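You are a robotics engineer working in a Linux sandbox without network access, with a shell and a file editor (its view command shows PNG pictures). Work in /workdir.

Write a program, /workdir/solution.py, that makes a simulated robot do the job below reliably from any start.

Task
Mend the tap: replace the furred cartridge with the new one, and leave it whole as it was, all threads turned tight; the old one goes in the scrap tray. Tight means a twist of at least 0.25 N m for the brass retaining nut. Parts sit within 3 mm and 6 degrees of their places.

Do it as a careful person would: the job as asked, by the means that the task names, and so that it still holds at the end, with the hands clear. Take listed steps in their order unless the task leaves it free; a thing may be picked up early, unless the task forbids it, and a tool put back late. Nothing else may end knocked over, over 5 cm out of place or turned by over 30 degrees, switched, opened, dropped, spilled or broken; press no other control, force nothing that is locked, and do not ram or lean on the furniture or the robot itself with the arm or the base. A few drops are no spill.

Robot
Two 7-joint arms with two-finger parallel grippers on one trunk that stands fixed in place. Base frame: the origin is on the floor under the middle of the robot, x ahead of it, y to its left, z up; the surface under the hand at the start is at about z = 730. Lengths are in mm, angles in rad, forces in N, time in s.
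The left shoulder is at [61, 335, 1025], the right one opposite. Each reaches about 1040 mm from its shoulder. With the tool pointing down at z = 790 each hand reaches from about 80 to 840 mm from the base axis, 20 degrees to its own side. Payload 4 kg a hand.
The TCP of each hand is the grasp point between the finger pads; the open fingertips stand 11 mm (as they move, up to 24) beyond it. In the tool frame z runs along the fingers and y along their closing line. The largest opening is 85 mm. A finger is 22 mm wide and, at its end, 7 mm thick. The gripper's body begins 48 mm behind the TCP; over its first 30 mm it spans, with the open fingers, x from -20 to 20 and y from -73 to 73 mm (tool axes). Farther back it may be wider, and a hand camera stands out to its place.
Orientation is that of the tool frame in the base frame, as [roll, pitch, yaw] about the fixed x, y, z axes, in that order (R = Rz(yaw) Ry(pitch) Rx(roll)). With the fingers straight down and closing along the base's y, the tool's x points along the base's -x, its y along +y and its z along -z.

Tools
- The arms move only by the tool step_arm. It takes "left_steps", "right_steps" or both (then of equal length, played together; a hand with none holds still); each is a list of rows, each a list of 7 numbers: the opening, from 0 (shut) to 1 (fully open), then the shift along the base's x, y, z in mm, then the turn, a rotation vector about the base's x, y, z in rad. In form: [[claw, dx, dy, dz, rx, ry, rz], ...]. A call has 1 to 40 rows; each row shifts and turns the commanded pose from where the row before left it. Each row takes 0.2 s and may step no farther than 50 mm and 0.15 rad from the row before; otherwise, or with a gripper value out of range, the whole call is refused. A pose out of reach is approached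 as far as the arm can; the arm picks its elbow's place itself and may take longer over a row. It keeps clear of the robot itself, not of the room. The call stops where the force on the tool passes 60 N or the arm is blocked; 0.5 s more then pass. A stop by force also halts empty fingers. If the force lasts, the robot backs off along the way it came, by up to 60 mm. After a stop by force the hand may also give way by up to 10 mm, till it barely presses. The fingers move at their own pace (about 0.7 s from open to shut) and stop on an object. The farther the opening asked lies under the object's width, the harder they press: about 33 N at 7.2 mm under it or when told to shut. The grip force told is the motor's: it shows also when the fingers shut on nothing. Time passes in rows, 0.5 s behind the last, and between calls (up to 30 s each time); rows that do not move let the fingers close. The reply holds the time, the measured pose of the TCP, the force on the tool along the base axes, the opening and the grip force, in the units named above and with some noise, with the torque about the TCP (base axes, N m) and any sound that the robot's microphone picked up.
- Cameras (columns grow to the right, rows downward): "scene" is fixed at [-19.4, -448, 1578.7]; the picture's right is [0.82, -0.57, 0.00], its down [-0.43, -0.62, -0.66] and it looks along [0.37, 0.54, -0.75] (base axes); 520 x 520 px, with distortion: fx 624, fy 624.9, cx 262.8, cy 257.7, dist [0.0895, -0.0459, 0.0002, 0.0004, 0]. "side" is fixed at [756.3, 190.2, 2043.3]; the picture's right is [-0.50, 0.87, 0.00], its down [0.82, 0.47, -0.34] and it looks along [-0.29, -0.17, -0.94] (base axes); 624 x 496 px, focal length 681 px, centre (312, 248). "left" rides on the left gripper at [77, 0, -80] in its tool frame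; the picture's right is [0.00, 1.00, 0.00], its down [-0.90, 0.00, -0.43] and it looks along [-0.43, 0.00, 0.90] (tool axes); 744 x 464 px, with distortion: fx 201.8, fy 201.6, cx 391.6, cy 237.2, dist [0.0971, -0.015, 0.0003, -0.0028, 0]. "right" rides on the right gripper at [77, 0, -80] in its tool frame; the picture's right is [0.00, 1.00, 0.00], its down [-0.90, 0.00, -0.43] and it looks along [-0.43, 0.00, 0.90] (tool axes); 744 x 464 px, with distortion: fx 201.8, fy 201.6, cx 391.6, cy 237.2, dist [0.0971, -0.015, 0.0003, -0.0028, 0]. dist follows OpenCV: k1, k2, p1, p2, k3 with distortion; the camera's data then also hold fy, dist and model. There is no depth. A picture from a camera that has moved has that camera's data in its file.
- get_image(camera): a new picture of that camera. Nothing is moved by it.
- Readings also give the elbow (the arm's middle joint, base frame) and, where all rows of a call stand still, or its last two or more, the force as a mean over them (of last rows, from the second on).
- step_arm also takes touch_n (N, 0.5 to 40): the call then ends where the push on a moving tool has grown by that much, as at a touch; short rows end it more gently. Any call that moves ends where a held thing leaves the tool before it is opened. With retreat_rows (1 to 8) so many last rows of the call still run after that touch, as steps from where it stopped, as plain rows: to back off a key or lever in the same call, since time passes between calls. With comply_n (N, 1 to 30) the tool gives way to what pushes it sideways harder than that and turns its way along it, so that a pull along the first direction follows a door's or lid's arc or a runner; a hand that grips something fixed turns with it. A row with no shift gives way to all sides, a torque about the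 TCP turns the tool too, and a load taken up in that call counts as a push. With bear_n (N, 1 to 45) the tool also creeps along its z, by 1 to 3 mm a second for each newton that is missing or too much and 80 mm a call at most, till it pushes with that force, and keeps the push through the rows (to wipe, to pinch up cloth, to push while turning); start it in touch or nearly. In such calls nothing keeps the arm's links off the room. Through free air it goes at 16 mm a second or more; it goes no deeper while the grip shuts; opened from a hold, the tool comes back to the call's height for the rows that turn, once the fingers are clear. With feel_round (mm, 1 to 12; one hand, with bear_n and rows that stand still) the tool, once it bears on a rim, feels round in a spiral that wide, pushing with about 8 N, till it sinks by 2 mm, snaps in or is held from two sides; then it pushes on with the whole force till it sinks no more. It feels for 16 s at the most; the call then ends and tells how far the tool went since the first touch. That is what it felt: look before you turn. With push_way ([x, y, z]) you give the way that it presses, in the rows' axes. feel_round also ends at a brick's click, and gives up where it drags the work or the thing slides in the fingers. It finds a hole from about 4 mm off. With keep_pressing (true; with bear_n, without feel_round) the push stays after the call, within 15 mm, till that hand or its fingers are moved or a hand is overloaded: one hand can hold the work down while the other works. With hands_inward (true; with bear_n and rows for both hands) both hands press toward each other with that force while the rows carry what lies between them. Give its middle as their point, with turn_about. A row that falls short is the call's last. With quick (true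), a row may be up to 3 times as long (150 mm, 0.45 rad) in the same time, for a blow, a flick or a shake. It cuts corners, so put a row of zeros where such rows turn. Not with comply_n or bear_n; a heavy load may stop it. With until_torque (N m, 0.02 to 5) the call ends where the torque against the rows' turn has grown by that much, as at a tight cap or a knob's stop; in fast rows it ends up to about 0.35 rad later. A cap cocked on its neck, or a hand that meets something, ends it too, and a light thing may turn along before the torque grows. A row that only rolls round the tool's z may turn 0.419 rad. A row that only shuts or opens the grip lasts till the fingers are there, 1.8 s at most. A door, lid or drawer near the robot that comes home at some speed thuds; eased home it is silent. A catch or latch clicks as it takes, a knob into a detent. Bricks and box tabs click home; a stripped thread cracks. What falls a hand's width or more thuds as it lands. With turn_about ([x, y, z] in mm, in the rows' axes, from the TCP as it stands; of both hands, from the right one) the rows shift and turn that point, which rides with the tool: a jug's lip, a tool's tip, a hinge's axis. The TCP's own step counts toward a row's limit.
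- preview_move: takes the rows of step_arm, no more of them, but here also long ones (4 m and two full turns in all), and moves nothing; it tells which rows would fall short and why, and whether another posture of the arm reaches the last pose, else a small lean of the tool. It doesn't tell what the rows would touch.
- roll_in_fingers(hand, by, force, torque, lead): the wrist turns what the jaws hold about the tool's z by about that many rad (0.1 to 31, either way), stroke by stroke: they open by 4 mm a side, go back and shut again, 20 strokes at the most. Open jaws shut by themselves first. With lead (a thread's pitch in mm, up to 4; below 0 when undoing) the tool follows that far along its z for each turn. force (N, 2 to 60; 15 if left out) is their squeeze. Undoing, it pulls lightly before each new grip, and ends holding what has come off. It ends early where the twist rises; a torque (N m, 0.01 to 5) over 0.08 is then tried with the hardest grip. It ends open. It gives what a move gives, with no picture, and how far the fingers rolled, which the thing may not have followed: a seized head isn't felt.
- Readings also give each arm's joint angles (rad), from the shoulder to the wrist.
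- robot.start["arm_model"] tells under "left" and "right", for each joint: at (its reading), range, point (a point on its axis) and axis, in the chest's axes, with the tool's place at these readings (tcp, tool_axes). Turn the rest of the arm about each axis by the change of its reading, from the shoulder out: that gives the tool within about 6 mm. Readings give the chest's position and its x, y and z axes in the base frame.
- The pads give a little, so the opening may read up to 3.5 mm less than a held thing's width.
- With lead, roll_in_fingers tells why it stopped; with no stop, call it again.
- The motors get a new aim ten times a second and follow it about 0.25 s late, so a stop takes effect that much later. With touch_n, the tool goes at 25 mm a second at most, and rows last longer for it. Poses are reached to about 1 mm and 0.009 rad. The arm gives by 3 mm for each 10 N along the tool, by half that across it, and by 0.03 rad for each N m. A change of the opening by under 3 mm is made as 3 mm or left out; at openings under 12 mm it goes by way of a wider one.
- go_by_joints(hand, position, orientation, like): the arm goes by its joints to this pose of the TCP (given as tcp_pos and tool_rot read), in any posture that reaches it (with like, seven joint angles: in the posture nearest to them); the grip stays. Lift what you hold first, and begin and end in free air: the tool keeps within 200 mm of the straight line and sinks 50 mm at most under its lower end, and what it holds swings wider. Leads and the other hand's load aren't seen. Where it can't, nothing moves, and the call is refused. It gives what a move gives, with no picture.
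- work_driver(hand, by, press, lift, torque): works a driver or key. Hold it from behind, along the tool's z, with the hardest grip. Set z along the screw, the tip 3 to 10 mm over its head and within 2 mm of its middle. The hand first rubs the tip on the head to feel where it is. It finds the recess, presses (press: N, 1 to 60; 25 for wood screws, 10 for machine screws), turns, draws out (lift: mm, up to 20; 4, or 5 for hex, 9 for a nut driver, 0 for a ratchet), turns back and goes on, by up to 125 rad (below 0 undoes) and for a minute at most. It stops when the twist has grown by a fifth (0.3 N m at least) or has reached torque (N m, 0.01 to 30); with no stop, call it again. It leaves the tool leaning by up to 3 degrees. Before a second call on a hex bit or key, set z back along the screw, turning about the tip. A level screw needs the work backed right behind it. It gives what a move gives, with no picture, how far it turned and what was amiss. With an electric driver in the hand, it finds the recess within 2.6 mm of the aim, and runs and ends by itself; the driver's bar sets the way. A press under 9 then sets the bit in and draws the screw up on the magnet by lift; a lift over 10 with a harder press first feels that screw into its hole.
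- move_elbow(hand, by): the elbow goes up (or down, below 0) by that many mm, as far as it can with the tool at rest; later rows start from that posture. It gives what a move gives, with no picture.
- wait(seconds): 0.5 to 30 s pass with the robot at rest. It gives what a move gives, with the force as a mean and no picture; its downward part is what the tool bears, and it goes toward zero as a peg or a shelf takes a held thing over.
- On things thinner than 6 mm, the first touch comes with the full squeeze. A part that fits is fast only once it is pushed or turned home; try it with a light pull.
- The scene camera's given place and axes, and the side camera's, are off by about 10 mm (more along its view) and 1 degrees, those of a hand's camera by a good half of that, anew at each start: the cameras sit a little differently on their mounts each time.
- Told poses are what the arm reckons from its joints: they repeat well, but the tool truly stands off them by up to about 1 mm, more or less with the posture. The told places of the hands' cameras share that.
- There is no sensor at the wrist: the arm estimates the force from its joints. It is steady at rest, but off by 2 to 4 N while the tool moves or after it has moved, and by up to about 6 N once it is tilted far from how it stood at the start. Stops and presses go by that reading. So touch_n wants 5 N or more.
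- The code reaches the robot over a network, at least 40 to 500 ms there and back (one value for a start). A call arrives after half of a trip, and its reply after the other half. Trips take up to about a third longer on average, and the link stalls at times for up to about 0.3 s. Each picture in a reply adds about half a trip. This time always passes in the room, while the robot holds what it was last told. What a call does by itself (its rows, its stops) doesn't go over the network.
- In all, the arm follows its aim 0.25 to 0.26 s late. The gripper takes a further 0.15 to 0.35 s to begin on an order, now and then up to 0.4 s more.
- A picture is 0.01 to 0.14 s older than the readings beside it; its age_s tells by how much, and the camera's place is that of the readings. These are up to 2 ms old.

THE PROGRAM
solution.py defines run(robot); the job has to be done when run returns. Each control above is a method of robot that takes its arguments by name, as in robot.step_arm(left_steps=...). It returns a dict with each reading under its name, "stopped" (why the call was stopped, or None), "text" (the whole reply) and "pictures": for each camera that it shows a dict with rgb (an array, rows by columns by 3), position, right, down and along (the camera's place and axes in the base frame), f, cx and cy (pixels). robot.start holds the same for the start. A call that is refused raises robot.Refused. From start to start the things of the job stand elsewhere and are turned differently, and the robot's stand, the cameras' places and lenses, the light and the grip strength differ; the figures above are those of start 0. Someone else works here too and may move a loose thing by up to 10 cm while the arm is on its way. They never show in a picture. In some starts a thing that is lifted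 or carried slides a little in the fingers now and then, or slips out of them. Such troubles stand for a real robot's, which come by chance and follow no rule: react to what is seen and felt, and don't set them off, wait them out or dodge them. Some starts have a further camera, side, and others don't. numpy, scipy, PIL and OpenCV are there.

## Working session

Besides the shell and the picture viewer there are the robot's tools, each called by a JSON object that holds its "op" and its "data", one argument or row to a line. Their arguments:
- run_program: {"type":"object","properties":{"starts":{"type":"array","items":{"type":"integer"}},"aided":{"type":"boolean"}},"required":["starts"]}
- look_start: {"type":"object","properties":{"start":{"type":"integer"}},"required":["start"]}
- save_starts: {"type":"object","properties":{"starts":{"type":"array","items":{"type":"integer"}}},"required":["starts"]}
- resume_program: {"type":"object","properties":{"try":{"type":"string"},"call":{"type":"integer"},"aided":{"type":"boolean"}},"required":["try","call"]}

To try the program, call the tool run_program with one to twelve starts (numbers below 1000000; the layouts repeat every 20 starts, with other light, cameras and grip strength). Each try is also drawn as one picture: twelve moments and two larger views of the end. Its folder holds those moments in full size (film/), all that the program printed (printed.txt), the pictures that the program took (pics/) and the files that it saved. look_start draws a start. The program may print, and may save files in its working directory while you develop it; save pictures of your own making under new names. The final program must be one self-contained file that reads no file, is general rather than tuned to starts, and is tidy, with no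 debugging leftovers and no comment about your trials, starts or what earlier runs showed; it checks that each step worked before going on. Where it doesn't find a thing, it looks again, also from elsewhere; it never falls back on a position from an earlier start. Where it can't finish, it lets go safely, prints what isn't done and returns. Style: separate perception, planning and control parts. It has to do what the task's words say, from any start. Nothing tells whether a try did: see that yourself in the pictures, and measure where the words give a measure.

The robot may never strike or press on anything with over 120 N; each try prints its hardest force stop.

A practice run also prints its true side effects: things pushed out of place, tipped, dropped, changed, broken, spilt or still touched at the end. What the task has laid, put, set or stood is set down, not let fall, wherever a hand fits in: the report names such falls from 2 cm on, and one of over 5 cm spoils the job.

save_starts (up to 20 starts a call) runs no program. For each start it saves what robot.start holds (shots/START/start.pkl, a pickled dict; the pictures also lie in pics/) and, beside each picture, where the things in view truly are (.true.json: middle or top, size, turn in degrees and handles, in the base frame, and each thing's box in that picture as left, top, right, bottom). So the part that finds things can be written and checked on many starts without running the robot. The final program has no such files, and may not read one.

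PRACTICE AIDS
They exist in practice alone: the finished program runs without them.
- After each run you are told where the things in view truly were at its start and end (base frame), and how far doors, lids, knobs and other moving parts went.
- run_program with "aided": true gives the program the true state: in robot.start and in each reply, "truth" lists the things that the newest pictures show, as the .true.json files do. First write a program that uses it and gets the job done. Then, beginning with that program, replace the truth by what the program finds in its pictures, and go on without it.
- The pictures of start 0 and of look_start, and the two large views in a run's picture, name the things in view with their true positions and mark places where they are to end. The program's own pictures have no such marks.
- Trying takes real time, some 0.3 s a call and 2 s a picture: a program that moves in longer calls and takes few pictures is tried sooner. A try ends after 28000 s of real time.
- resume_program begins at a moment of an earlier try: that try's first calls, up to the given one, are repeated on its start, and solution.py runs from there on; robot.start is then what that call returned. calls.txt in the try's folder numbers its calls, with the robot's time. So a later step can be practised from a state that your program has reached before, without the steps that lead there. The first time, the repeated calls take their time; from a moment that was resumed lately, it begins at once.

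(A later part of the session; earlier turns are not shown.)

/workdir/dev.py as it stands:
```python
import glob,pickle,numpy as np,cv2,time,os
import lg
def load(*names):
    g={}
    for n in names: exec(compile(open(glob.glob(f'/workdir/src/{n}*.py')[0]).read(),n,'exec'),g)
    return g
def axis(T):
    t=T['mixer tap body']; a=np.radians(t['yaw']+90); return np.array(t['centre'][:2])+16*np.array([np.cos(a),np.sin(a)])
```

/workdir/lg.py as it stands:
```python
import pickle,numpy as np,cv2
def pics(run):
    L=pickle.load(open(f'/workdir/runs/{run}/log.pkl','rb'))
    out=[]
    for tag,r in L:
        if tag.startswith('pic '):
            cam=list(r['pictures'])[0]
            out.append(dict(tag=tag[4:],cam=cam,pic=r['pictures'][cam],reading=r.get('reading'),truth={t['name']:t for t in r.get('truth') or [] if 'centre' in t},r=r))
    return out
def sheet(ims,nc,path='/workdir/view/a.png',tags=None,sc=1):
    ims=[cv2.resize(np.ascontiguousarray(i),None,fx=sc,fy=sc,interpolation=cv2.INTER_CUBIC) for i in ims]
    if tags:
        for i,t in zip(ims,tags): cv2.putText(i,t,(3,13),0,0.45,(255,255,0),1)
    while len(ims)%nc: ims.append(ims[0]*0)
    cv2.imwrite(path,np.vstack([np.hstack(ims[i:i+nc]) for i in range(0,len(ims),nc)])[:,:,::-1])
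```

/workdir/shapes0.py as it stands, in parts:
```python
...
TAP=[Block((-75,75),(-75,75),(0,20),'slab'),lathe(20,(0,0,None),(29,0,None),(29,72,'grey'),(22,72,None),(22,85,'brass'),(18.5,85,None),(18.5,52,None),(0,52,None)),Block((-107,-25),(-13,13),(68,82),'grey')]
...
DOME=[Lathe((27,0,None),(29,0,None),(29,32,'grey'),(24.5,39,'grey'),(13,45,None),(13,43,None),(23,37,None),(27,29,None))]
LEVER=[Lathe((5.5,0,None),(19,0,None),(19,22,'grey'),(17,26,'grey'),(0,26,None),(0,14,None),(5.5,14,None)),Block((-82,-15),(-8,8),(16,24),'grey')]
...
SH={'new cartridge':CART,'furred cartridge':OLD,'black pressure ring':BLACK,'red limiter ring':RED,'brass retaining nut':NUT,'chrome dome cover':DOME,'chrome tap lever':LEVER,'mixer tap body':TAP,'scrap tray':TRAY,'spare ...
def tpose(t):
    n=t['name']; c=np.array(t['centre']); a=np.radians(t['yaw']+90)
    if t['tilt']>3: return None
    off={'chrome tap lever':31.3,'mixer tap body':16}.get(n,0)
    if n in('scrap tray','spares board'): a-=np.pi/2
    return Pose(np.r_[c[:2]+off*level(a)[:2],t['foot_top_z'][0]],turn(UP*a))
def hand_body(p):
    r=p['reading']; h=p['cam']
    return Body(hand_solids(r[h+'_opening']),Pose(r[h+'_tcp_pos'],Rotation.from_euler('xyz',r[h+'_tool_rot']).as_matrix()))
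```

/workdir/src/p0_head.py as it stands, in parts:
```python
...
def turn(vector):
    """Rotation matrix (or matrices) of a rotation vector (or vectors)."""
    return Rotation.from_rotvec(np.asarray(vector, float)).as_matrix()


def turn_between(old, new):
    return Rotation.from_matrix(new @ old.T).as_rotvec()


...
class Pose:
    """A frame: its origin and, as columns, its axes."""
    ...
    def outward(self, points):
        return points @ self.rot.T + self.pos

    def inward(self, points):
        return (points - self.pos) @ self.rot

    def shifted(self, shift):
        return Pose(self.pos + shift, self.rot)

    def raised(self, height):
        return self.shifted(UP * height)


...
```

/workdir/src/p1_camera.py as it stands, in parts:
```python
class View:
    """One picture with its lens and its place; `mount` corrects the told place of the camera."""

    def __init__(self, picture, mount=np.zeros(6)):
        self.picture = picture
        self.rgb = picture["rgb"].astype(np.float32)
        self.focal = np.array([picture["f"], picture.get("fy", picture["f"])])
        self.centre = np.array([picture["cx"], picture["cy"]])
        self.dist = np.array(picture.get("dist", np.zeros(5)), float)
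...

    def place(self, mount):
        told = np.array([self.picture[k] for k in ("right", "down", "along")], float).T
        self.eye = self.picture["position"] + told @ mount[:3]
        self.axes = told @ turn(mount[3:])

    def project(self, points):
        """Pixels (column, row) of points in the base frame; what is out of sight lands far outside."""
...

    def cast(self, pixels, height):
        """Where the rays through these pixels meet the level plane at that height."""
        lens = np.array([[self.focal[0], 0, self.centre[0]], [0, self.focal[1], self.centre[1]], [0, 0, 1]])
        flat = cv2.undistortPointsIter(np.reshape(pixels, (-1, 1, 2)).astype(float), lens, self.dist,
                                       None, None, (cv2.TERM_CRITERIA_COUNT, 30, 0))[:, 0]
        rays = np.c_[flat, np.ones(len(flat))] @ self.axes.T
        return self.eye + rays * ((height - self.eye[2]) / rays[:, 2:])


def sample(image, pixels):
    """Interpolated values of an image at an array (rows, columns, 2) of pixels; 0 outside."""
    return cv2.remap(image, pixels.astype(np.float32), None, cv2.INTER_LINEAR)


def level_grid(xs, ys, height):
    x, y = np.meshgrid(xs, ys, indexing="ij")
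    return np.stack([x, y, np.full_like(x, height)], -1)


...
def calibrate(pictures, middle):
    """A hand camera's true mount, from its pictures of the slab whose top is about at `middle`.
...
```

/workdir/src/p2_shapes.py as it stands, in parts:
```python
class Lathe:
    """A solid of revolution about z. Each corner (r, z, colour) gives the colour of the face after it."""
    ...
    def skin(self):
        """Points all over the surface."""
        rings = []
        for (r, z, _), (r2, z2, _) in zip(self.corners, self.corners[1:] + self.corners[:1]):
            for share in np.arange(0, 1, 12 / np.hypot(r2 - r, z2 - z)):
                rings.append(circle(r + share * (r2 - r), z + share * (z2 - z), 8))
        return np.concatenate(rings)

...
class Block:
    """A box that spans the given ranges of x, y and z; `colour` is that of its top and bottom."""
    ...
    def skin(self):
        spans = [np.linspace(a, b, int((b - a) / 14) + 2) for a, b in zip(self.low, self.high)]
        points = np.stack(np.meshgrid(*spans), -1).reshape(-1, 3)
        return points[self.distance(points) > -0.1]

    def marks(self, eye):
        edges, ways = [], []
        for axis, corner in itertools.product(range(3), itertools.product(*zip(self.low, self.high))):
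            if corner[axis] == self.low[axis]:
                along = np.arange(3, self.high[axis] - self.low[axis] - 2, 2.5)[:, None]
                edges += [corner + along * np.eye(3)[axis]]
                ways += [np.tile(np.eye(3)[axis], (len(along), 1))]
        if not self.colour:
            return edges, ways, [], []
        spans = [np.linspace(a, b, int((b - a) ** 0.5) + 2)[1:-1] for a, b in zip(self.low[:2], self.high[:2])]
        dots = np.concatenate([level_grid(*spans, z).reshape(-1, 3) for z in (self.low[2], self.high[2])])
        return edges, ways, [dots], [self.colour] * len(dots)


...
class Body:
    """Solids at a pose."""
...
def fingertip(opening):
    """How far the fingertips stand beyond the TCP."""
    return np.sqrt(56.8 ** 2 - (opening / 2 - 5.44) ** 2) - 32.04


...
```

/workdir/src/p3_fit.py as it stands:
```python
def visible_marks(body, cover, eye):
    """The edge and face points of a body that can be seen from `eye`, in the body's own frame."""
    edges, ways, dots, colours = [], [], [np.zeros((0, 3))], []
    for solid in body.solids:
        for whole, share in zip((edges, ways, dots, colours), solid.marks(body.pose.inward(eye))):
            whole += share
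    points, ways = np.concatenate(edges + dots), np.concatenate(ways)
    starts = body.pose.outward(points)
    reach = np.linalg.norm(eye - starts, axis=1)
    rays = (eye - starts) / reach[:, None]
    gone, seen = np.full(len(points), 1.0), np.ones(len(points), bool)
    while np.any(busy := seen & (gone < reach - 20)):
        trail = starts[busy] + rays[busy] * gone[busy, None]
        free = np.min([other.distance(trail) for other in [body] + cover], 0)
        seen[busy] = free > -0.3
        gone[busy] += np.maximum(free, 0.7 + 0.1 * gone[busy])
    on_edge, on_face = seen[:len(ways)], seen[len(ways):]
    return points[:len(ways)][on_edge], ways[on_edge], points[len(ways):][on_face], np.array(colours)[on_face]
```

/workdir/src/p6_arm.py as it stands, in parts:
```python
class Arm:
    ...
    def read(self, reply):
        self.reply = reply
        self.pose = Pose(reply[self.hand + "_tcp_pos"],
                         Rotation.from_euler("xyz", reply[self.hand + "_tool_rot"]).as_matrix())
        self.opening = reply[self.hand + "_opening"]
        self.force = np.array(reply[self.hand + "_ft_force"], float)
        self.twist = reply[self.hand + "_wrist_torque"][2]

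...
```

```bash
cd /workdir; python3 - <<'E'
s=open('src/p1_camera.py').read()
old=s[s.index('class View'):s.index('    def place(self')]
new='''# Brightness, red against green and blue against green (logarithms, the table's wood being 0): mean, spread.
COLOURS = {
    "wood": ((0.0, 0.0, 0.0), (0.6, 0.07, 0.07)),
    "board": ((0.25, -0.03, -0.11), (0.25, 0.04, 0.05)),
    "grey": ((0.3, -0.22, 0.22), (0.7, 0.08, 0.08)),
    "black": ((-1.3, -0.18, 0.18), (0.45, 0.14, 0.14)),
    "red": ((-1.0, 0.65, 0.12), (0.7, 0.25, 0.15)),
    "blue": ((-0.5, -0.5, 0.58), (0.7, 0.16, 0.18)),
    "brass": ((-0.2, 0.05, -0.6), (0.9, 0.2, 0.25)),
    "olive": ((-0.5, -0.11, -0.08), (0.5, 0.06, 0.08)),
}


class View:
    """One picture with its lens and its place.

    `mount` corrects the told place of the camera, and `wood` is the table's colour as that camera sees it.
    """

    def __init__(self, picture, mount=np.zeros(6), wood=np.ones(3)):
        self.picture, self.wood, self.layers = picture, wood, {}
        self.rgb = picture["rgb"].astype(np.float32)
        self.focal = np.array([picture["f"], picture.get("fy", picture["f"])])
        self.centre = np.array([picture["cx"], picture["cy"]])
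        self.dist = np.array(picture.get("dist", np.zeros(5)), float)
        self.place(mount)

    def layer(self, kind, blur=0.0):
        """A picture of how well each pixel has that colour, or of the "edges" with their doubled angle."""
        if (kind, blur) not in self.layers:
            if blur:
                layer = cv2.GaussianBlur(self.layer(kind), (0, 0), blur)
            elif kind == "edges":
                smooth = cv2.GaussianBlur(np.log(self.rgb + 30), (0, 0), 0.6)
                across, down = (cv2.Sobel(smooth, -1, *way, scale=1 / 8) for way in ((1, 0), (0, 1)))
                xx, yy, xy = (across * across).sum(2), (down * down).sum(2), (across * down).sum(2)
                layer = np.dstack([xx - yy, 2 * xy]) / (2 * cv2.GaussianBlur(xx + yy, (0, 0), 2.5) + 0.002)[..., None]
            else:
                tones = np.log((cv2.GaussianBlur(self.rgb, (0, 0), 0.6) + 6) / (self.wood + 6))
                mean, spread = COLOURS[kind]
                off = (tones @ np.array([[0, 1, 0], [1, -1, -1], [0, 0, 1]]) - mean) / spread
                layer = 1 / (1 + (np.sum(off ** 2, 2) / 4) ** 2)
            self.layers[kind, blur] = layer.astype(np.float32)
        return self.layers[kind, blur]

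'''
open('src/p1_camera.py','w').write(s.replace(old,new))
E
cat >> src/p3_fit.py <<'E'


def agreement(body, view, cover, changes, blur):
    """How well the picture shows the body after each small change (shift, turn) of its pose.

    Returns the sums over its edge points and over its face points, each with the number of points.
    """
    edges, ways, dots, colours = visible_marks(body, cover, view.eye)
    pose = body.pose
    turns = turn(changes[:, 3:]) @ pose.rot

    def pixels(points):
        return view.project(points @ turns.transpose(0, 2, 1) + (pose.pos + changes[:, None, :3]))

    sums = np.zeros((4, len(changes)))
    inside = view.shows(pose.outward(edges))
    if inside.any():
        edges, ways = edges[inside], ways[inside]
        run = view.project(pose.outward(edges + ways)) - view.project(pose.outward(edges))
        weights = np.minimum(np.linalg.norm(run, axis=1), 1)
        angle = 2 * np.arctan2(run[:, 1], run[:, 0])
        found = sample(view.layer("edges", blur), pixels(edges))
        sums[0] = -found[..., 0] @ (weights * np.cos(angle)) - found[..., 1] @ (weights * np.sin(angle))
        sums[1] = weights.sum()
    inside = view.shows(pose.outward(dots))
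    for colour in set(colours[inside]):
        found = sample(view.layer(colour, blur), pixels(dots[inside & (colours == colour)]))
        sums[2] += found.sum(1)
        sums[3] += found.shape[1]
    return sums


def fit(body, views, cover, freedoms, finest=0.1):
    """The pose near the body's own that the pictures bear out best, and how well its edges and colours agree.

    Each freedom is the largest change (shift, turn) that is tried along it, either way.
    """
    body, freedoms = Body(body.solids, body.pose), np.array(freedoms, float)
    count = 3 if len(freedoms) < 4 else 2
    grid = np.array(list(itertools.product(np.arange(-count, count + 1) / count, repeat=len(freedoms))))
    while True:
        changes, step = grid @ freedoms, np.linalg.norm(freedoms[:, :3], axis=1).max() / count
        sums = 0
        for view in views:
            pixels = step * view.focal[0] / np.linalg.norm(view.eye - body.pose.pos)
            blur = 0.7 * 2 ** max(0, round(np.log2(pixels)))
            sums = sums + agreement(body, view, cover + view.cover, changes, blur)
        edges, colours = sums[0] / (sums[1] + 10), sums[2] / (sums[3] + 3)
        best = np.argmax(edges + 0.3 * colours)
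        body.pose = Pose(body.pose.pos + changes[best, :3], turn(changes[best, 3:]) @ body.pose.rot)
        if step < finest:
            return body.pose, edges[best], colours[best]
        freedoms /= 2
E
python3 - <<'E'
s=open('/workdir/src/p1_camera.py').read()
s=s.replace('''    def cast(self''','''    def shows(self, points):
        pixels = self.project(points)
        return np.all((pixels > 0) & (pixels < np.array(self.rgb.shape[1::-1]) - 1), -1)

    def cast(self''')
open('/workdir/src/p1_camera.py','w').write(s)
s=open('/workdir/shapes0.py').read()
for a,b in (("'white'","'grey'"),("'tan'","'olive'"),("'green'","'olive'"),("'slab'","'grey'"),("'tray'","'grey'")): s=s.replace(a,b)
open('/workdir/shapes0.py','w').write(s)
E
cat > fx.py <<'E'
from dev import *
globals().update(load('p0','p1','p2','p3')); exec(open('/workdir/shapes0.py').read())
M=pickle.load(open('/workdir/mounts.pkl','rb'))
XY=lambda r:[[r,0,0,0,0,0],[0,r,0,0,0,0]]
YAW=lambda a:[[0,0,0,0,0,a]]
def views(run):
    s=int(run.split('start')[1]); P=[p for p in lg.pics(run) if p['cam'] in('left','right')]; W={}; T={}
    for p in P:
        if (run,p['cam']) not in M:
            C=[q for q in P if q['tag']=='cal' and q['cam']==p['cam']]; TT={}
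            for q in P[:6]: TT.update(q['truth'])
            M[run,p['cam']]=calibrate([q['pic'] for q in C],np.r_[axis(TT),750])[0]; pickle.dump(M,open('/workdir/mounts.pkl','wb'))
        v=View(p['pic'],M[run,p['cam']])
        if p['cam'] not in W:
            g=level_grid(np.arange(330,600,5.),np.arange(-450,450,5.),730)
            W[p['cam']]=np.median(sample(v.rgb,v.project(g))[v.shows(g)],0)
        v.wood=W[p['cam']]; v.cover=[hand_body(p)]; p['view']=v; T.update(p['truth']); p['T']=dict(T)
    return P
def overlay(v,body,cover=[],half=48,sc=4,txt='',dots=True):
    e,w,d,c=visible_marks(body,cover+v.cover,v.eye); px=v.project(body.pose.outward(e))
    c=np.round(v.project(body.skin()).mean(0)).astype(int).clip(-50,700)
    big=cv2.copyMakeBorder(v.picture['rgb'],400,400,400,400,0)
    im=cv2.resize(big[c[1]-half+400:c[1]+half+400,c[0]-half+400:c[0]+half+400],None,fx=sc,fy=sc,interpolation=cv2.INTER_CUBIC)
    if dots:
        for q in (px-c+half+.5)*sc: 
            q=np.round(q-.5).astype(int)
            if 0<=q.min() and q.max()<len(im)-1: im[q[1]:q[1]+2,q[0]:q[0]+2]=(0,255,0)
    cv2.putText(im,txt,(3,13),0,0.45,(255,255,0),1); return im
E
cat > t5.py <<'E'
from fx import *
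rng=np.random.default_rng(0); ims=[]
for s in (20,29,35):
    P=views(f'019_start{s}')
    for p in P:
        tag=p['tag']; v=p['view']
        for n in SH:
            if tag in('before '+n,'parked '+n,'ontap '+n,'seated '+n) and n in p['truth'] and tpose(p['truth'][n]):
                t=tpose(p['truth'][n]); B=[Body(SH[k],tpose(u)) for k,u in p['T'].items() if k in SH and k!=n and tpose(u)]
                t0=time.time(); q,e,c=fit(Body(SH[n],t.shifted([*rng.uniform(-4,4,2),0])),[v],B,XY(7)+(YAW(.15) if 'lever' in n else []))
                print(s,tag[:28].ljust(28),np.round(q.pos-t.pos,1)[:2],'e%.2f c%.2f'%(e,c),'%.2fs'%(time.time()-t0))
                if s==29: ims.append(overlay(v,Body(SH[n],q),B,half=40,sc=3,txt=tag))
lg.sheet(ims,6)
E
python3 t5.py
```

```text
20 ontap chrome tap lever       [0.4 0.1] e0.51 c0.88 0.18s
20 parked chrome tap lever      [ 1.4 -0.1] e0.51 c0.84 0.17s
20 ontap chrome dome cover      [-1.2 -0.1] e0.55 c0.81 0.15s
20 parked chrome dome cover     [-0.6 -0.1] e0.55 c0.77 0.15s
20 ontap red limiter ring       [-1.8  0.7] e0.39 c0.67 0.12s
20 parked red limiter ring      [0.6 0.4] e0.51 c0.70 0.12s
20 ontap brass retaining nut    [0.7 0.2] e0.47 c0.66 0.14s
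20 parked brass retaining nut   [0.  0.5] e0.79 c0.87 0.15s
20 ontap black pressure ring    [ 0.1 -0.3] e0.42 c0.72 0.12s
20 parked black pressure ring   [0.7 0.4] e0.61 c0.70 0.12s
20 ontap furred cartridge       [0.  0.3] e0.51 c0.77 0.15s
20 parked furred cartridge      [0.5 0.1] e0.50 c0.76 0.16s
20 before new cartridge         [-1.7  0.7] e0.60 c0.59 0.19s
20 seated new cartridge         [-0.8  0.9] e0.61 c0.73 0.19s
20 before black pressure ring   [0.7 0.1] e0.63 c0.69 0.12s
20 seated black pressure ring   [-0.   0.1] e0.42 c0.71 0.12s
20 before brass retaining nut   [0.1 0.5] e0.81 c0.87 0.15s
20 seated brass retaining nut   [0.1 0.5] e0.43 c0.68 0.15s
20 before red limiter ring      [0.6 0.4] e0.51 c0.73 0.11s
20 seated red limiter ring      [ 0.1 -0. ] e0.48 c0.60 0.12s
20 before chrome dome cover     [-0.4  0.1] e0.54 c0.77 0.17s
20 seated chrome dome cover     [-1.1  0.5] e0.56 c0.82 0.16s
20 before chrome tap lever      [1.2 0.4] e0.55 c0.84 0.17s
20 seated chrome tap lever      [ 0.3 -0.1] e0.50 c0.87 0.18s
29 ontap chrome tap lever       [ 4.5 -0.2] e0.37 c0.92 0.15s
29 parked chrome tap lever      [ 1.3 -1.4] e0.53 c0.85 0.15s
29 ontap chrome dome cover      [-1.   0.3] e0.51 c0.83 0.15s
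29 parked chrome dome cover     [-0.9  0. ] e0.48 c0.79 0.15s
29 ontap red limiter ring       [-1.1  0.3] e0.43 c0.65 0.10s
29 parked red limiter ring      [ 0.2 -0.2] e0.50 c0.76 0.10s
29 ontap brass retaining nut    [0.8 0.1] e0.45 c0.66 0.13s
29 parked brass retaining nut   [0.3 0.6] e0.74 c0.90 0.14s
29 ontap black pressure ring    [0.6 0.5] e0.40 c0.73 0.11s
29 parked black pressure ring   [0.7 0.3] e0.62 c0.70 0.10s
29 ontap furred cartridge       [ 0.5 -0.3] e0.51 c0.77 0.13s
29 parked furred cartridge      [0.9 0.6] e0.51 c0.77 0.15s
29 before new cartridge         [ 0.3 -1. ] e0.64 c0.69 0.19s
29 seated new cartridge         [-0.4 -1.4] e0.61 c0.78 0.16s
29 before black pressure ring   [0.6 0.2] e0.60 c0.71 0.10s
29 seated black pressure ring   [0.6 0.3] e0.43 c0.79 0.11s
29 before brass retaining nut   [0.5 0.5] e0.74 c0.90 0.13s
29 seated brass retaining nut   [0.5 0. ] e0.42 c0.67 0.13s
29 before red limiter ring      [ 0.4 -0.5] e0.50 c0.76 0.10s
29 seated red limiter ring      [-0.1  0.4] e0.48 c0.59 0.11s
29 before chrome dome cover     [-1.4 -0.1] e0.48 c0.78 0.17s
29 seated chrome dome cover     [-1.2  0.2] e0.51 c0.83 0.15s
29 before chrome tap lever      [ 1.3 -1.5] e0.52 c0.85 0.16s
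29 seated chrome tap lever      [ 4.8 -0.1] e0.37 c0.93 0.16s
35 ontap chrome tap lever       [5.4 0.5] e0.41 c0.90 0.14s
35 parked chrome tap lever      [ 2.3 -0.2] e0.44 c0.85 0.14s
35 ontap chrome dome cover      [-0.4  1.2] e0.51 c0.84 0.14s
35 parked chrome dome cover     [0.  1.2] e0.53 c0.83 0.14s
35 ontap red limiter ring       [-1.   1.2] e0.39 c0.67 0.10s
35 parked red limiter ring      [1.4 0.1] e0.50 c0.74 0.09s
35 ontap brass retaining nut    [1.4 1.1] e0.42 c0.68 0.13s
35 parked brass retaining nut   [0.3 0.7] e0.74 c0.87 0.14s
35 ontap black pressure ring    [1.5 0.8] e0.38 c0.77 0.11s
35 parked black pressure ring   [1.3 0.9] e0.61 c0.72 0.10s
35 ontap furred cartridge       [1.5 0.6] e0.48 c0.78 0.13s
35 parked furred cartridge      [1.4 0.6] e0.47 c0.81 0.15s
35 before new cartridge         [0.4 0.2] e0.60 c0.62 0.19s
35 seated new cartridge         [1.  0.1] e0.58 c0.78 0.17s
35 before black pressure ring   [1.3 0.6] e0.63 c0.72 0.10s
35 seated black pressure ring   [1.1 0.4] e0.42 c0.77 0.11s
35 before brass retaining nut   [0.4 1.2] e0.72 c0.87 0.15s
35 seated brass retaining nut   [1.3 0.9] e0.41 c0.68 0.15s
35 before red limiter ring      [1.2 0.3] e0.50 c0.76 0.11s
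35 seated red limiter ring      [0.1 0.3] e0.46 c0.53 0.11s
35 before chrome dome cover     [-0.2  0.7] e0.53 c0.83 0.15s
35 seated chrome dome cover     [-0.3  0.7] e0.53 c0.83 0.15s
35 before chrome tap lever      [ 2.  -0.1] e0.52 c0.85 0.16s
35 seated chrome tap lever      [5.7 1.4] e0.41 c0.90 0.16s
```

View /workdir/view/a.png

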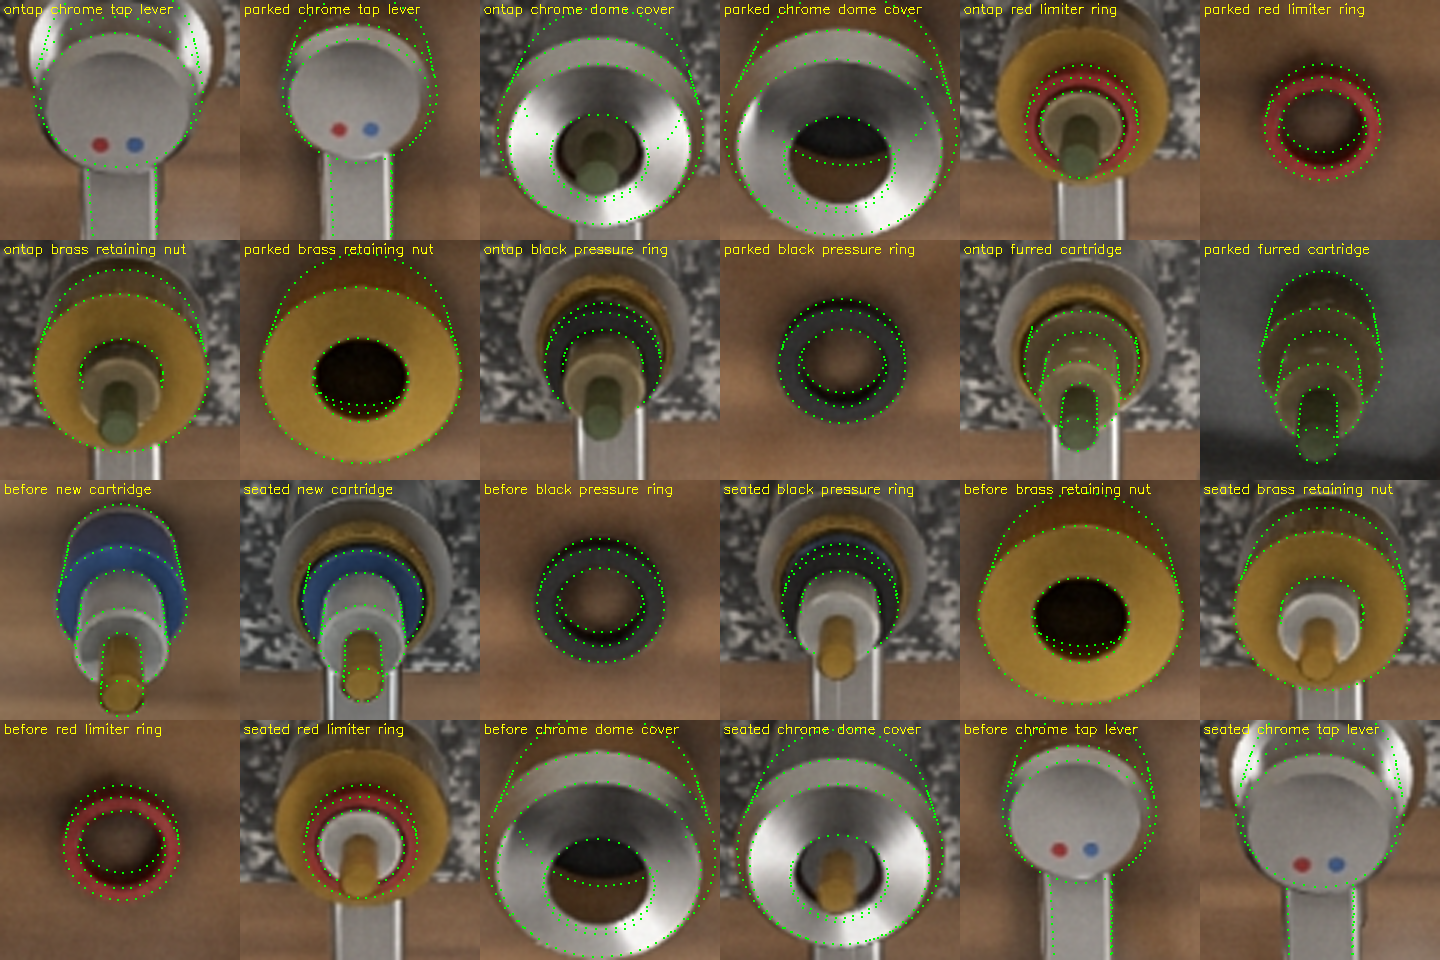

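```bash
cd /workdir; cat > t6.py <<'E'
from fx import *
import sys
def mk(n,p):
    if n=='lever': return [Lathe((5,0,None),(p[0],0,None),(p[0],p[1],'grey'),(p[2],p[3],'grey'),(0,p[3],None),(0,14,None),(5,14,None)),Block((-p[4],-15),(-p[5],p[5]),(p[6],p[7]),'grey')]
    if n=='dome': return [Lathe((27,0,None),(p[0],0,None),(p[0],p[1],'grey'),(p[2],p[3],'grey'),(p[4],p[5],None),(p[4],p[5]-2,None),(p[2]-1.5,p[3]-2,None),(27,p[1]-1,None))]
    if n=='red': return [Lathe((p[0],0,'red'),(p[1],0,'red'),(p[1],p[2],'red'),(p[0],p[2],'red'))]
    if n=='black': return [Lathe((p[0],0,'black'),(p[1],0,'black'),(p[1],p[2],'black'),(p[0],p[2],'black'))]
    if n=='nut': return [Lathe((22.5,0,'brass'),(p[0],0,'brass'),(p[0],p[1],'brass'),(p[2],p[1],None),(p[2],p[3],'brass'),(22.5,p[3],None))]
    if n=='cart': return [Lathe((0,0,'blue'),(p[0],0,'blue'),(p[0],p[1],'blue'),(p[2],p[1],'grey'),(p[2],p[3],'grey'),(p[4],p[3],'brass'),(p[4],p[5],'brass'),(0,p[5],None))]
C={'lever':('chrome tap lever',[19,22,16,26,82,8,16,24]),'dome':('chrome dome cover',[29,32,24.5,39,13,45]),'red':('red limiter ring',[11.75,15.5,9]),'black':('black pressure ring',[11.75,17,8]),'nut':('brass retaining nut',[25,25,12,21]),'cart':('new cartridge',[17.5,37,11,59,4.5,79])}
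PP={s:views(f'019_start{s}') for s in (20,29,35,23,36)}
for k in sys.argv[1:]:
    n,p=C[k]; p=np.array(p,float); G=[]
    for s,P in PP.items():
        for tags in (['cal'] if k=='lever' else [],['parked '+n,'before '+n],['seated '+n],['ontap '+n]):
            for cam in('left','right'):
                Q=[q for q in P if q['tag'] in tags and q['cam']==cam and n in q['truth'] and tpose(q['truth'][n])]
                if Q: G.append([tpose(Q[0]['truth'][n]),[q['view'] for q in Q],[Body(SH[j],tpose(u)) for j,u in Q[0]['T'].items() if j in SH and j!=n and tpose(u) and np.linalg.norm(tpose(u).pos-tpose(Q[0]['truth'][n]).pos)<150 and ('dome' not in j or k=='lever')],tpose(Q[0]['truth'][n])])
    def score(p):
        sh=mk(k,p); ch=np.zeros((9,6)); ch[:,0]=np.linspace(-1,1,9); tot=0
        for pose,V,B,_ in G:
            S=sum(agreement(Body(sh,pose),v,B+v.cover,ch,0.7) for v in V); tot+=(S[0]/S[1]).max()
        return tot/len(G)
    for it,st in enumerate((1,.5,.25)):
        for g in G: g[0]=fit(Body(mk(k,p),g[0]),g[1],g[2],XY(1.5)+(YAW(.03) if k=='lever' else []))[0]
        best=score(p)
        for i in range(len(p)):
            for d in(st,-st):
                moved=False
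                while True:
                    q=p.copy(); q[i]+=d; sc=score(q)
                    if sc>best+1e-4: best,p,moved=sc,q,True
                    else: break
                if moved: break
        print(k,p,round(best,3),np.round(np.mean([g[0].pos-g[3].pos for g in G],0),2),flush=True)
E
(OMP_NUM_THREADS=1 python3 t6.py red black nut cart dome > o1.txt 2>&1 &) ; sleep 25; OMP_NUM_THREADS=1 timeout 540 python3 t6.py lever; cat o1.txt
```

```text
lever [18. 20. 16. 24. 82.  8. 17. 24.] 0.569 [1.07 0.58 0.  ]
lever [18.5 19.5 16.  23.5 81.5  8.5 17.5 24. ] 0.583 [0.84 0.57 0.  ]
lever [18.5  19.25 16.   23.5  81.75  8.75 17.5  24.  ] 0.615 [0.4  0.53 0.  ]
red [11.75 16.5   9.  ] 0.502 [-0.36  0.81  0.  ]
red [11.25 16.    9.  ] 0.535 [-0.38  0.81  0.  ]
red [11.25 16.    9.  ] 0.54 [0.04 0.8  0.  ]
black [11.75 17.    8.  ] 0.519 [0.67 0.79 0.  ]
black [11.75 17.5   7.  ] 0.544 [0.68 0.79 0.  ]
black [11.75 17.5   6.75] 0.542 [0.28 0.82 0.  ]
nut [25. 24. 12. 21.] 0.602 [0.63 0.86 0.  ]
nut [25.  24.  11.5 21. ] 0.606 [0.26 0.87 0.  ]
nut [24.75 24.25 11.5  21.25] 0.611 [0.32 0.89 0.  ]
cart [17.5 36.  11.  60.   4.5 79. ] 0.67 [-0.25 -0.57  0.  ]
```

```bash
cd /workdir; cat o1.txt | tail -6; python3 - <<'E'
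s=open('/workdir/shapes0.py').read()
import re
s=re.sub(r"LEVER=.*","LEVER=[Lathe((5,0,None),(18.5,0,None),(18.5,19.5,'grey'),(16,23.5,'grey'),(0,23.5,None),(0,14,None),(5,14,None)),Block((-82,-15),(-8.7,8.7),(17.5,24),'grey')]",s)
open('/workdir/shapes0.py','w').write(s)
E
cat > t7.py <<'E'
from fx import *
for s in (20,29,35,23,36,21):
    run=f'019_start{s}'; P=views(run)
    for key in ((s,'right'),(run,'right')):
        o=[];o2=[]
        for p in P:
            if p['cam']!='right': continue
            v=p['view']; v.place(M[key]); H=v.cover[0].pose
            for n in ('brass retaining nut','black pressure ring','red limiter ring'):
                if p['tag'] in ('lifted '+n,) and n in p['truth']:
                    t=tpose(p['truth'][n]); q,e,c=fit(Body(SH[n],t),[v],[],XY(3)); o.append((np.round(H.inward(q.pos),1)[:2],np.round(H.inward(t.pos),1)[:2]))
            if p['tag']=='cal':
                t=tpose(p['T']['mixer tap body']); L=Body(LEVER,t.raised(138))
                q,e,c=fit(Body(TAP,t),[v],[L,Body(DOME,t.raised(92))],XY(3)+YAW(.02)); q2,e,c=fit(L,[v],[],XY(3)+YAW(.02)); o2.append(np.round(np.r_[(q.pos-t.pos)[:2],(q2.pos-t.pos)[:2]],1))
        print(key,np.round(M[key][:3],1),np.round(M[key][3:]*1000),'\n  held',*o,'\n  ',*o2)
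E
python3 t7.py
```

```text
black [11.75 17.5   7.  ] 0.544 [0.68 0.79 0.  ]
black [11.75 17.5   6.75] 0.542 [0.28 0.82 0.  ]
nut [25. 24. 12. 21.] 0.602 [0.63 0.86 0.  ]
nut [25.  24.  11.5 21. ] 0.606 [0.26 0.87 0.  ]
nut [24.75 24.25 11.5  21.25] 0.611 [0.32 0.89 0.  ]
cart [17.5 36.  11.  60.   4.5 79. ] 0.67 [-0.25 -0.57  0.  ]
(20, 'right') [-3.5  0.1 -0.8] [-15.  14.  10.] 
  held (array([ 1.4, -0.3]), array([ 1. , -0.5])) (array([ 1.6, -0.7]), array([ 0.3, -0.6])) (array([ 0.5, -0.1]), array([0.1, 0.7])) 
   [-0.7 -0.5  0.8  0.2] [-0.6 -0.1  0.6  0.2] [ 0.6  3.3 -1.2  0.8] [-0.8  0.   0.5 -0.8] [2.4 1.2 0.7 0.8] [-1.4  0.6  0.1  0.6]
('019_start20', 'right') [-4.1  0.5 -1.9] [-14.  18.  -1.] 
  held (array([ 0.9, -0. ]), array([ 1. , -0.5])) (array([ 0.8, -0.4]), array([ 0.3, -0.6])) (array([-0.3,  0.1]), array([0.1, 0.7])) 
   [-0.4 -0.4  0.6  0.1] [-0.4 -0.1  0.2  0.1] [ 0.3  3.4 -0.9  0.7] [-0.5 -0.2  0.1 -0.6] [-1.4 -0.1  0.1  0.4] [-0.2  0.1  0.2  0.2]
(29, 'right') [4.2 2.5 2.7] [-5.  0.  0.] 
  held (array([0.8, 0.2]), array([1. , 0.4])) (array([-0.3, -0.3]), array([ 0.3, -0.4])) (array([-0.8, -0.1]), array([-0.3,  0.4])) 
   [ 0.9 -0.5  0.5  0.2] [ 1.   0.4  0.6 -0.3] [0.9 4.3 0.8 0.4] [ 0.4 -0.3  0.4  0.4] [ 1.2 -0.5  0.8 -0.3] [1.7 0.2 0.7 0. ]
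('019_start29', 'right') [5.  2.5 2.3] [-6. -4.  8.] 
  held (array([0.6, 0.2]), array([1. , 0.4])) (array([-0.4, -0.2]), array([ 0.3, -0.4])) (array([-0.8, -0.1]), array([-0.3,  0.4])) 
   [ 1.  -0.6  0.6  0.2] [ 1.1  0.3  0.5 -0.3] [1.2 4.5 0.8 0.4] [ 0.5 -0.4  0.4  0.3] [ 1.1  0.4  0.6 -0.1] [ 1.1  0.1  0.4 -0.1]
(35, 'right') [ 4.2 -0.6  5.3] [ 2. -3. 12.] 
  held (array([ 1.6, -0.5]), array([-0.1,  0.4])) (array([ 1., -1.]), array([0.1, 0.2])) (array([ 0.9, -0.5]), array([ 0.2, -0.1])) 
   [0.7 1.1 1.2 1.1] [0.8 0.8 1.2 0.9] [ 0.8  4.1 -0.2  1.6] [0.2 0.7 1.2 0.6] [0.8 2.7 1.5 1.9] [-0.9  0.1  1.3  0. ]
('019_start35', 'right') [ 2.7 -0.4  4.3] [  2.   7. -11.] 
  held (array([ 1. , -0.3]), array([-0.1,  0.4])) (array([ 0.4, -0.7]), array([0.1, 0.2])) (array([ 0.5, -0.2]), array([ 0.2, -0.1])) 
   [0.8 1.1 1.  1. ] [0.9 0.6 0.8 0.8] [0.  2.3 0.4 1.4] [0.4 0.5 0.9 0.8] [0.8 0.8 1.  1.1] [ 1.4 -0.4  1.8 -0.3]
(23, 'right') [-11.4  -1.   -3.5] [5. 6. 1.] 
  held (array([ 0.9, -1.8]), array([-0.8,  1.1])) (array([ 1.2, -2.7]), array([-0.4,  0.8])) (array([ 2.4, -2. ]), array([0.1, 0.4])) 
   [0.8 1.8 1.4 1.9] [0.8 1.6 1.6 2.6] [ 1.   1.7 -0.4  0.9] [0.2 1.3 2.1 1.2] [1.5 1.6 2.  0.4] [1.8 1.4 1.7 2.1]
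('019_start23', 'right') [-10.9  -1.2  -4.7] [4. 3. 7.] 
  held (array([ 0.6, -1.9]), array([-0.8,  1.1])) (array([ 0.9, -2.4]), array([-0.4,  0.8])) (array([ 2.1, -1.9]), array([0.1, 0.4])) 
   [1.  1.9 1.4 1.9] [1.  1.6 1.4 2.5] [ 0.6  1.9 -0.3  0.9] [0.5 1.2 2.2 1.3] [1.4 2.3 2.  1. ] [1.4 1.1 1.3 1.9]
(36, 'right') [  1.3   8.1 -11.8] [5. 9. 6.] 
  held 
   [-0.4  0.1 -0.8  0. ] [-0.4  0.1 -0.8  0.2] [-1.2  0.6  0.8  0.4] [-1.1 -0.7 -0.9  0.1] [-1.1 -0.1 -1.1 -0.3] [-0.7 -0.4 -0.9 -0.2]
('019_start36', 'right') [  1.5   7.9 -11.8] [5. 8. 8.] 
  held 
   [-0.4  0.1 -0.7  0. ] [-0.4  0.4 -0.7  0.2] [-1.   0.6  0.7  0.5] [-1.2 -0.8 -0.8  0. ] [-1.1  0.2 -1.  -0.2] [-0.9 -0.4 -0.8 -0.2]
(21, 'right') [-0.2  6.3  5.4] [ 6.  4. -3.] 
  held (array([-0. ,  0.2]), array([0.2, 0.8])) (array([-0.7, -0. ]), array([0.3, 0.4])) (array([-0.6,  0.1]), array([0.2, 0.2])) 
   [ 0.4  0.7 -0.2  0.8] [ 0.1  0.9 -0.3  0.8] [-0.1  1.5  0.7  0.6] [-0.1  0.4  0.1  0.9] [0.7 0.2 0.1 0.6] [ 0.4  0.2 -0.2  0.4]
('019_start21', 'right') [-0.1  6.1  5.1] [ 5.  3. -0.] 
  held (array([0.1, 0. ]), array([0.2, 0.8])) (array([-0.6, -0.1]), array([0.3, 0.4])) (array([-0.6, -0. ]), array([0.2, 0.2])) 
   [ 0.4  0.8 -0.2  0.8] [ 0.2  0.9 -0.2  0.9] [-0.1  1.5  0.6  0.6] [0.1 0.3 0.1 0.9] [0.6 0.5 0.1 0.9] [ 0.2  0.2 -0.2  0.4]
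```

```bash
cd /workdir; cat > t8.py <<'E'
from fx import *
ims=[]
for s in (23,29):
    P=views(f'019_start{s}')
    for p in P:
        if p['cam']=='right' and p['tag'] in('lifted red limiter ring','before brass retaining nut','over tap black pressure ring'):
            v=p['view']; H=v.cover[0]; w=p['reading']['right_opening']; e=fingertip(w); print(w,e)
            B=Body([Block((-11,11),(s_*w/2,s_*(w/2+7)),(e-37.5,e)) for s_ in(-1,1)],H.pose); v.cover=[]
            pic=dict(v.picture); pic['rgb']=(255*(pic['rgb']/255.)**.6).astype(np.uint8); v.picture=pic
            ims.append(overlay(v,B,half=80,sc=3,txt=p['tag']))
lg.sheet(ims,3)
E
python3 t8.py
```

```text
34.8 23.486555808910026
70.8 16.21596750662036
31.6 23.80720583878839
34.8 23.486555808910026
70.0 16.462024700006083
31.6 23.80720583878839
```

View /workdir/view/a.png

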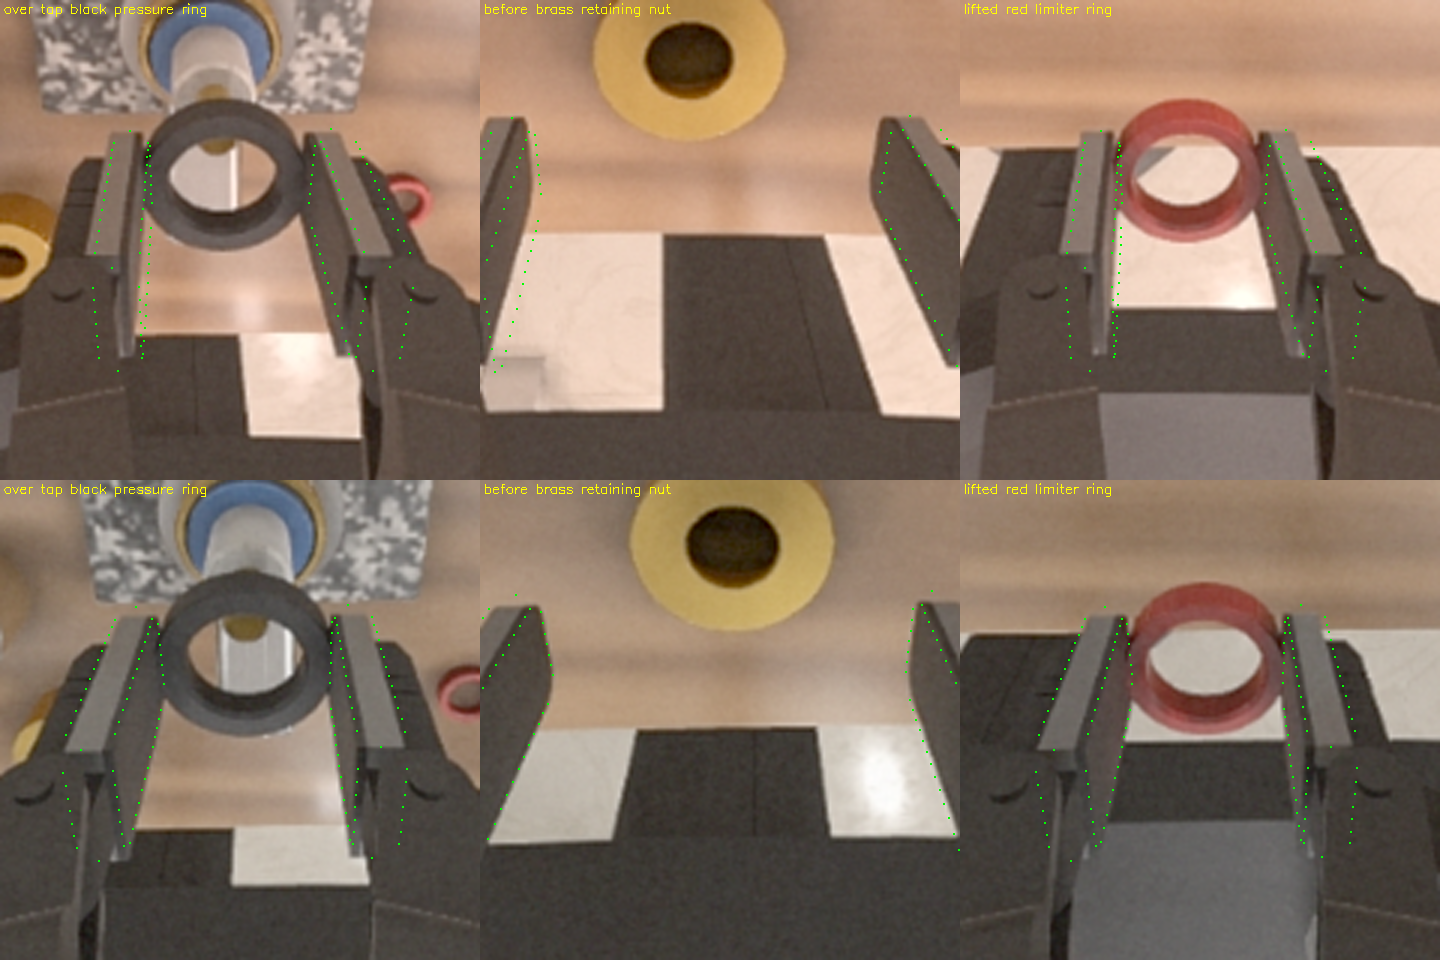

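```bash
cd /workdir; sed -i 's/np.arange(3, self.high\[axis\] - self.low\[axis\] - 2, 2.5)/np.arange(1.5, self.high[axis] - self.low[axis] - 1, 2.0)/' src/p2_shapes.py
cat > t9.py <<'E'
from fx import *
import sys
def pads(w,p):
    e=fingertip(w)
    return [Block((-p[0],p[0]),(s*(w/2+p[1]),s*(w/2+p[2])),(-p[3],p[3])) for s in(-1,1)]
def padfit(v,w,p,rot=True):
    H=v.hand; P0=H@Pose([0,0,fingertip(w)-p[3]]); v.cover=[]
    ax=H.rot.T; B=Body(pads(w,p),P0)
    Tt=lambda r:[np.r_[a*r,0,0,0] for a in v.axes.T]
    B.pose,e,c=fit(B,[v],[],Tt(14),1)
    for r,a in((1.5,.03),(.6,.012)) if rot else ():
        B.pose,e,c=fit(B,[v],[],Tt(r)[2:]+[np.r_[0,0,0,u*a] for u in v.axes.T],.1)
        B.pose,e,c=fit(B,[v],[],Tt(r),.05)
    return H.inward(B.pose.pos)-H.inward(P0.pos),turn_between(np.eye(3),H.rot.T@B.pose.rot),e,B
if __name__=='__main__':
  ims=[]
  for s in (20,29,35,23,36,21):
    P=views(f'019_start{s}')
    for p in [p for p in P if p['cam']=='right' and p['tag'] in('ready','cal')][:6]:
        v=p['view']; v.hand=v.cover[0].pose; w=p['reading']['right_opening']
        d,r,e,B=padfit(v,w,[11,0,7,18.75]); print(s,p['tag'],w,np.round(d,1),np.round(r*1000),round(e,2))
        if len(ims)<6:
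            pic=dict(v.picture); pic['rgb']=(255*(pic['rgb']/255.)**.6).astype(np.uint8); v.picture=pic
            ims.append(overlay(v,B,half=130,sc=3)[200:580])
  lg.sheet(ims,2)
E
python3 t9.py
```

```text
20 ready 85.1 [ 0.5 -0.1  0.2] [ 0. -7.  0.] 0.54
20 cal 85.1 [ 0.7 -0.6 -0.6] [ -4. -10.  -8.] 0.52
20 cal 85.1 [-0.1  0.5  0.1] [ 4. -9.  6.] 0.51
20 cal 85.1 [ 1.3 -1.2 -0.3] [-9. -1. -8.] 0.52
20 cal 85.1 [0.5 0.6 0.2] [ -8. -11.  -4.] 0.55
20 cal 85.1 [ 0.3 -0.  -0.5] [ -3. -13.  -3.] 0.61
29 ready 85.2 [ 0.   0.  -0.2] [ -5.   4. -11.] 0.51
29 cal 85.2 [0.  0.1 0.1] [-4.  7. -6.] 0.47
29 cal 85.2 [ 0.1  0.  -0.3] [-2. -6. -5.] 0.51
29 cal 85.2 [-0.5  0.6  0.1] [-1. -7. -3.] 0.53
29 cal 85.2 [-0.2 -0.4 -0.5] [-1. -2. -3.] 0.54
29 cal 85.2 [0.3 0.1 0.2] [-5. 13. -7.] 0.58
35 ready 85.1 [ 1.  -0.2  0.3] [4. 5. 6.] 0.5
35 cal 85.1 [ 1.1 -0.6 -0. ] [-1.  8. -3.] 0.48
35 cal 85.1 [ 0.5 -0.1 -0.2] [ 2. -2.  5.] 0.49
35 cal 85.1 [ 0.6 -0.   0. ] [ -8.   6. -10.] 0.56
35 cal 85.1 [ 0.5 -1.2 -0.2] [-2.  6. -4.] 0.53
35 cal 85.1 [ 0.7 -0.6  0.1] [ 4. -1.  4.] 0.6
23 ready 85.2 [ 0.1 -1.7  2.5] [-11.  -2.  -3.] 0.53
23 cal 85.2 [-0.1 -2.3  2.7] [-9.  3. -6.] 0.51
23 cal 85.2 [ 0.1 -1.7  2.1] [-8. -8.  0.] 0.56
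23 cal 85.2 [-0.5 -1.2  2.3] [-8.  4.  5.] 0.55
23 cal 85.2 [ 0.4 -2.4  1.7] [-8.  6.  1.] 0.54
23 cal 85.2 [ 0.4 -1.8  2.2] [-5.  3.  8.] 0.59
36 ready 85.3 [-1.  -0.6 -0.2] [-3.  2. -2.] 0.48
36 cal 85.3 [-1.6 -0.5 -1.2] [-3.  4. -8.] 0.43
36 cal 85.3 [-0.5 -0.6 -0.3] [-4. -8.  0.] 0.45
36 cal 85.3 [ 0.9  0.  -0.5] [ 1. 19.  2.] 0.45
36 cal 85.3 [ 0.9 -0.2 -0.5] [  2. -26.   8.] 0.44
36 cal 85.3 [-0.4 -0.5 -0.5] [-11.  13.  -5.] 0.51
21 ready 85.3 [-0.5 -0.1  0.7] [-2. -3. -3.] 0.54
21 cal 85.3 [-1.2 -0.6  0.7] [-2. -1. -5.] 0.5
21 cal 85.3 [-0.5 -0.6  1. ] [-5.  2. -3.] 0.56
21 cal 85.3 [-1.   0.1  0.7] [-6. 13. -9.] 0.53
21 cal 85.3 [-0.8 -0.5  1.1] [-9. 11. -8.] 0.55
21 cal 85.3 [-0.5  0.   0.9] [-4.  9.  0.] 0.63
```

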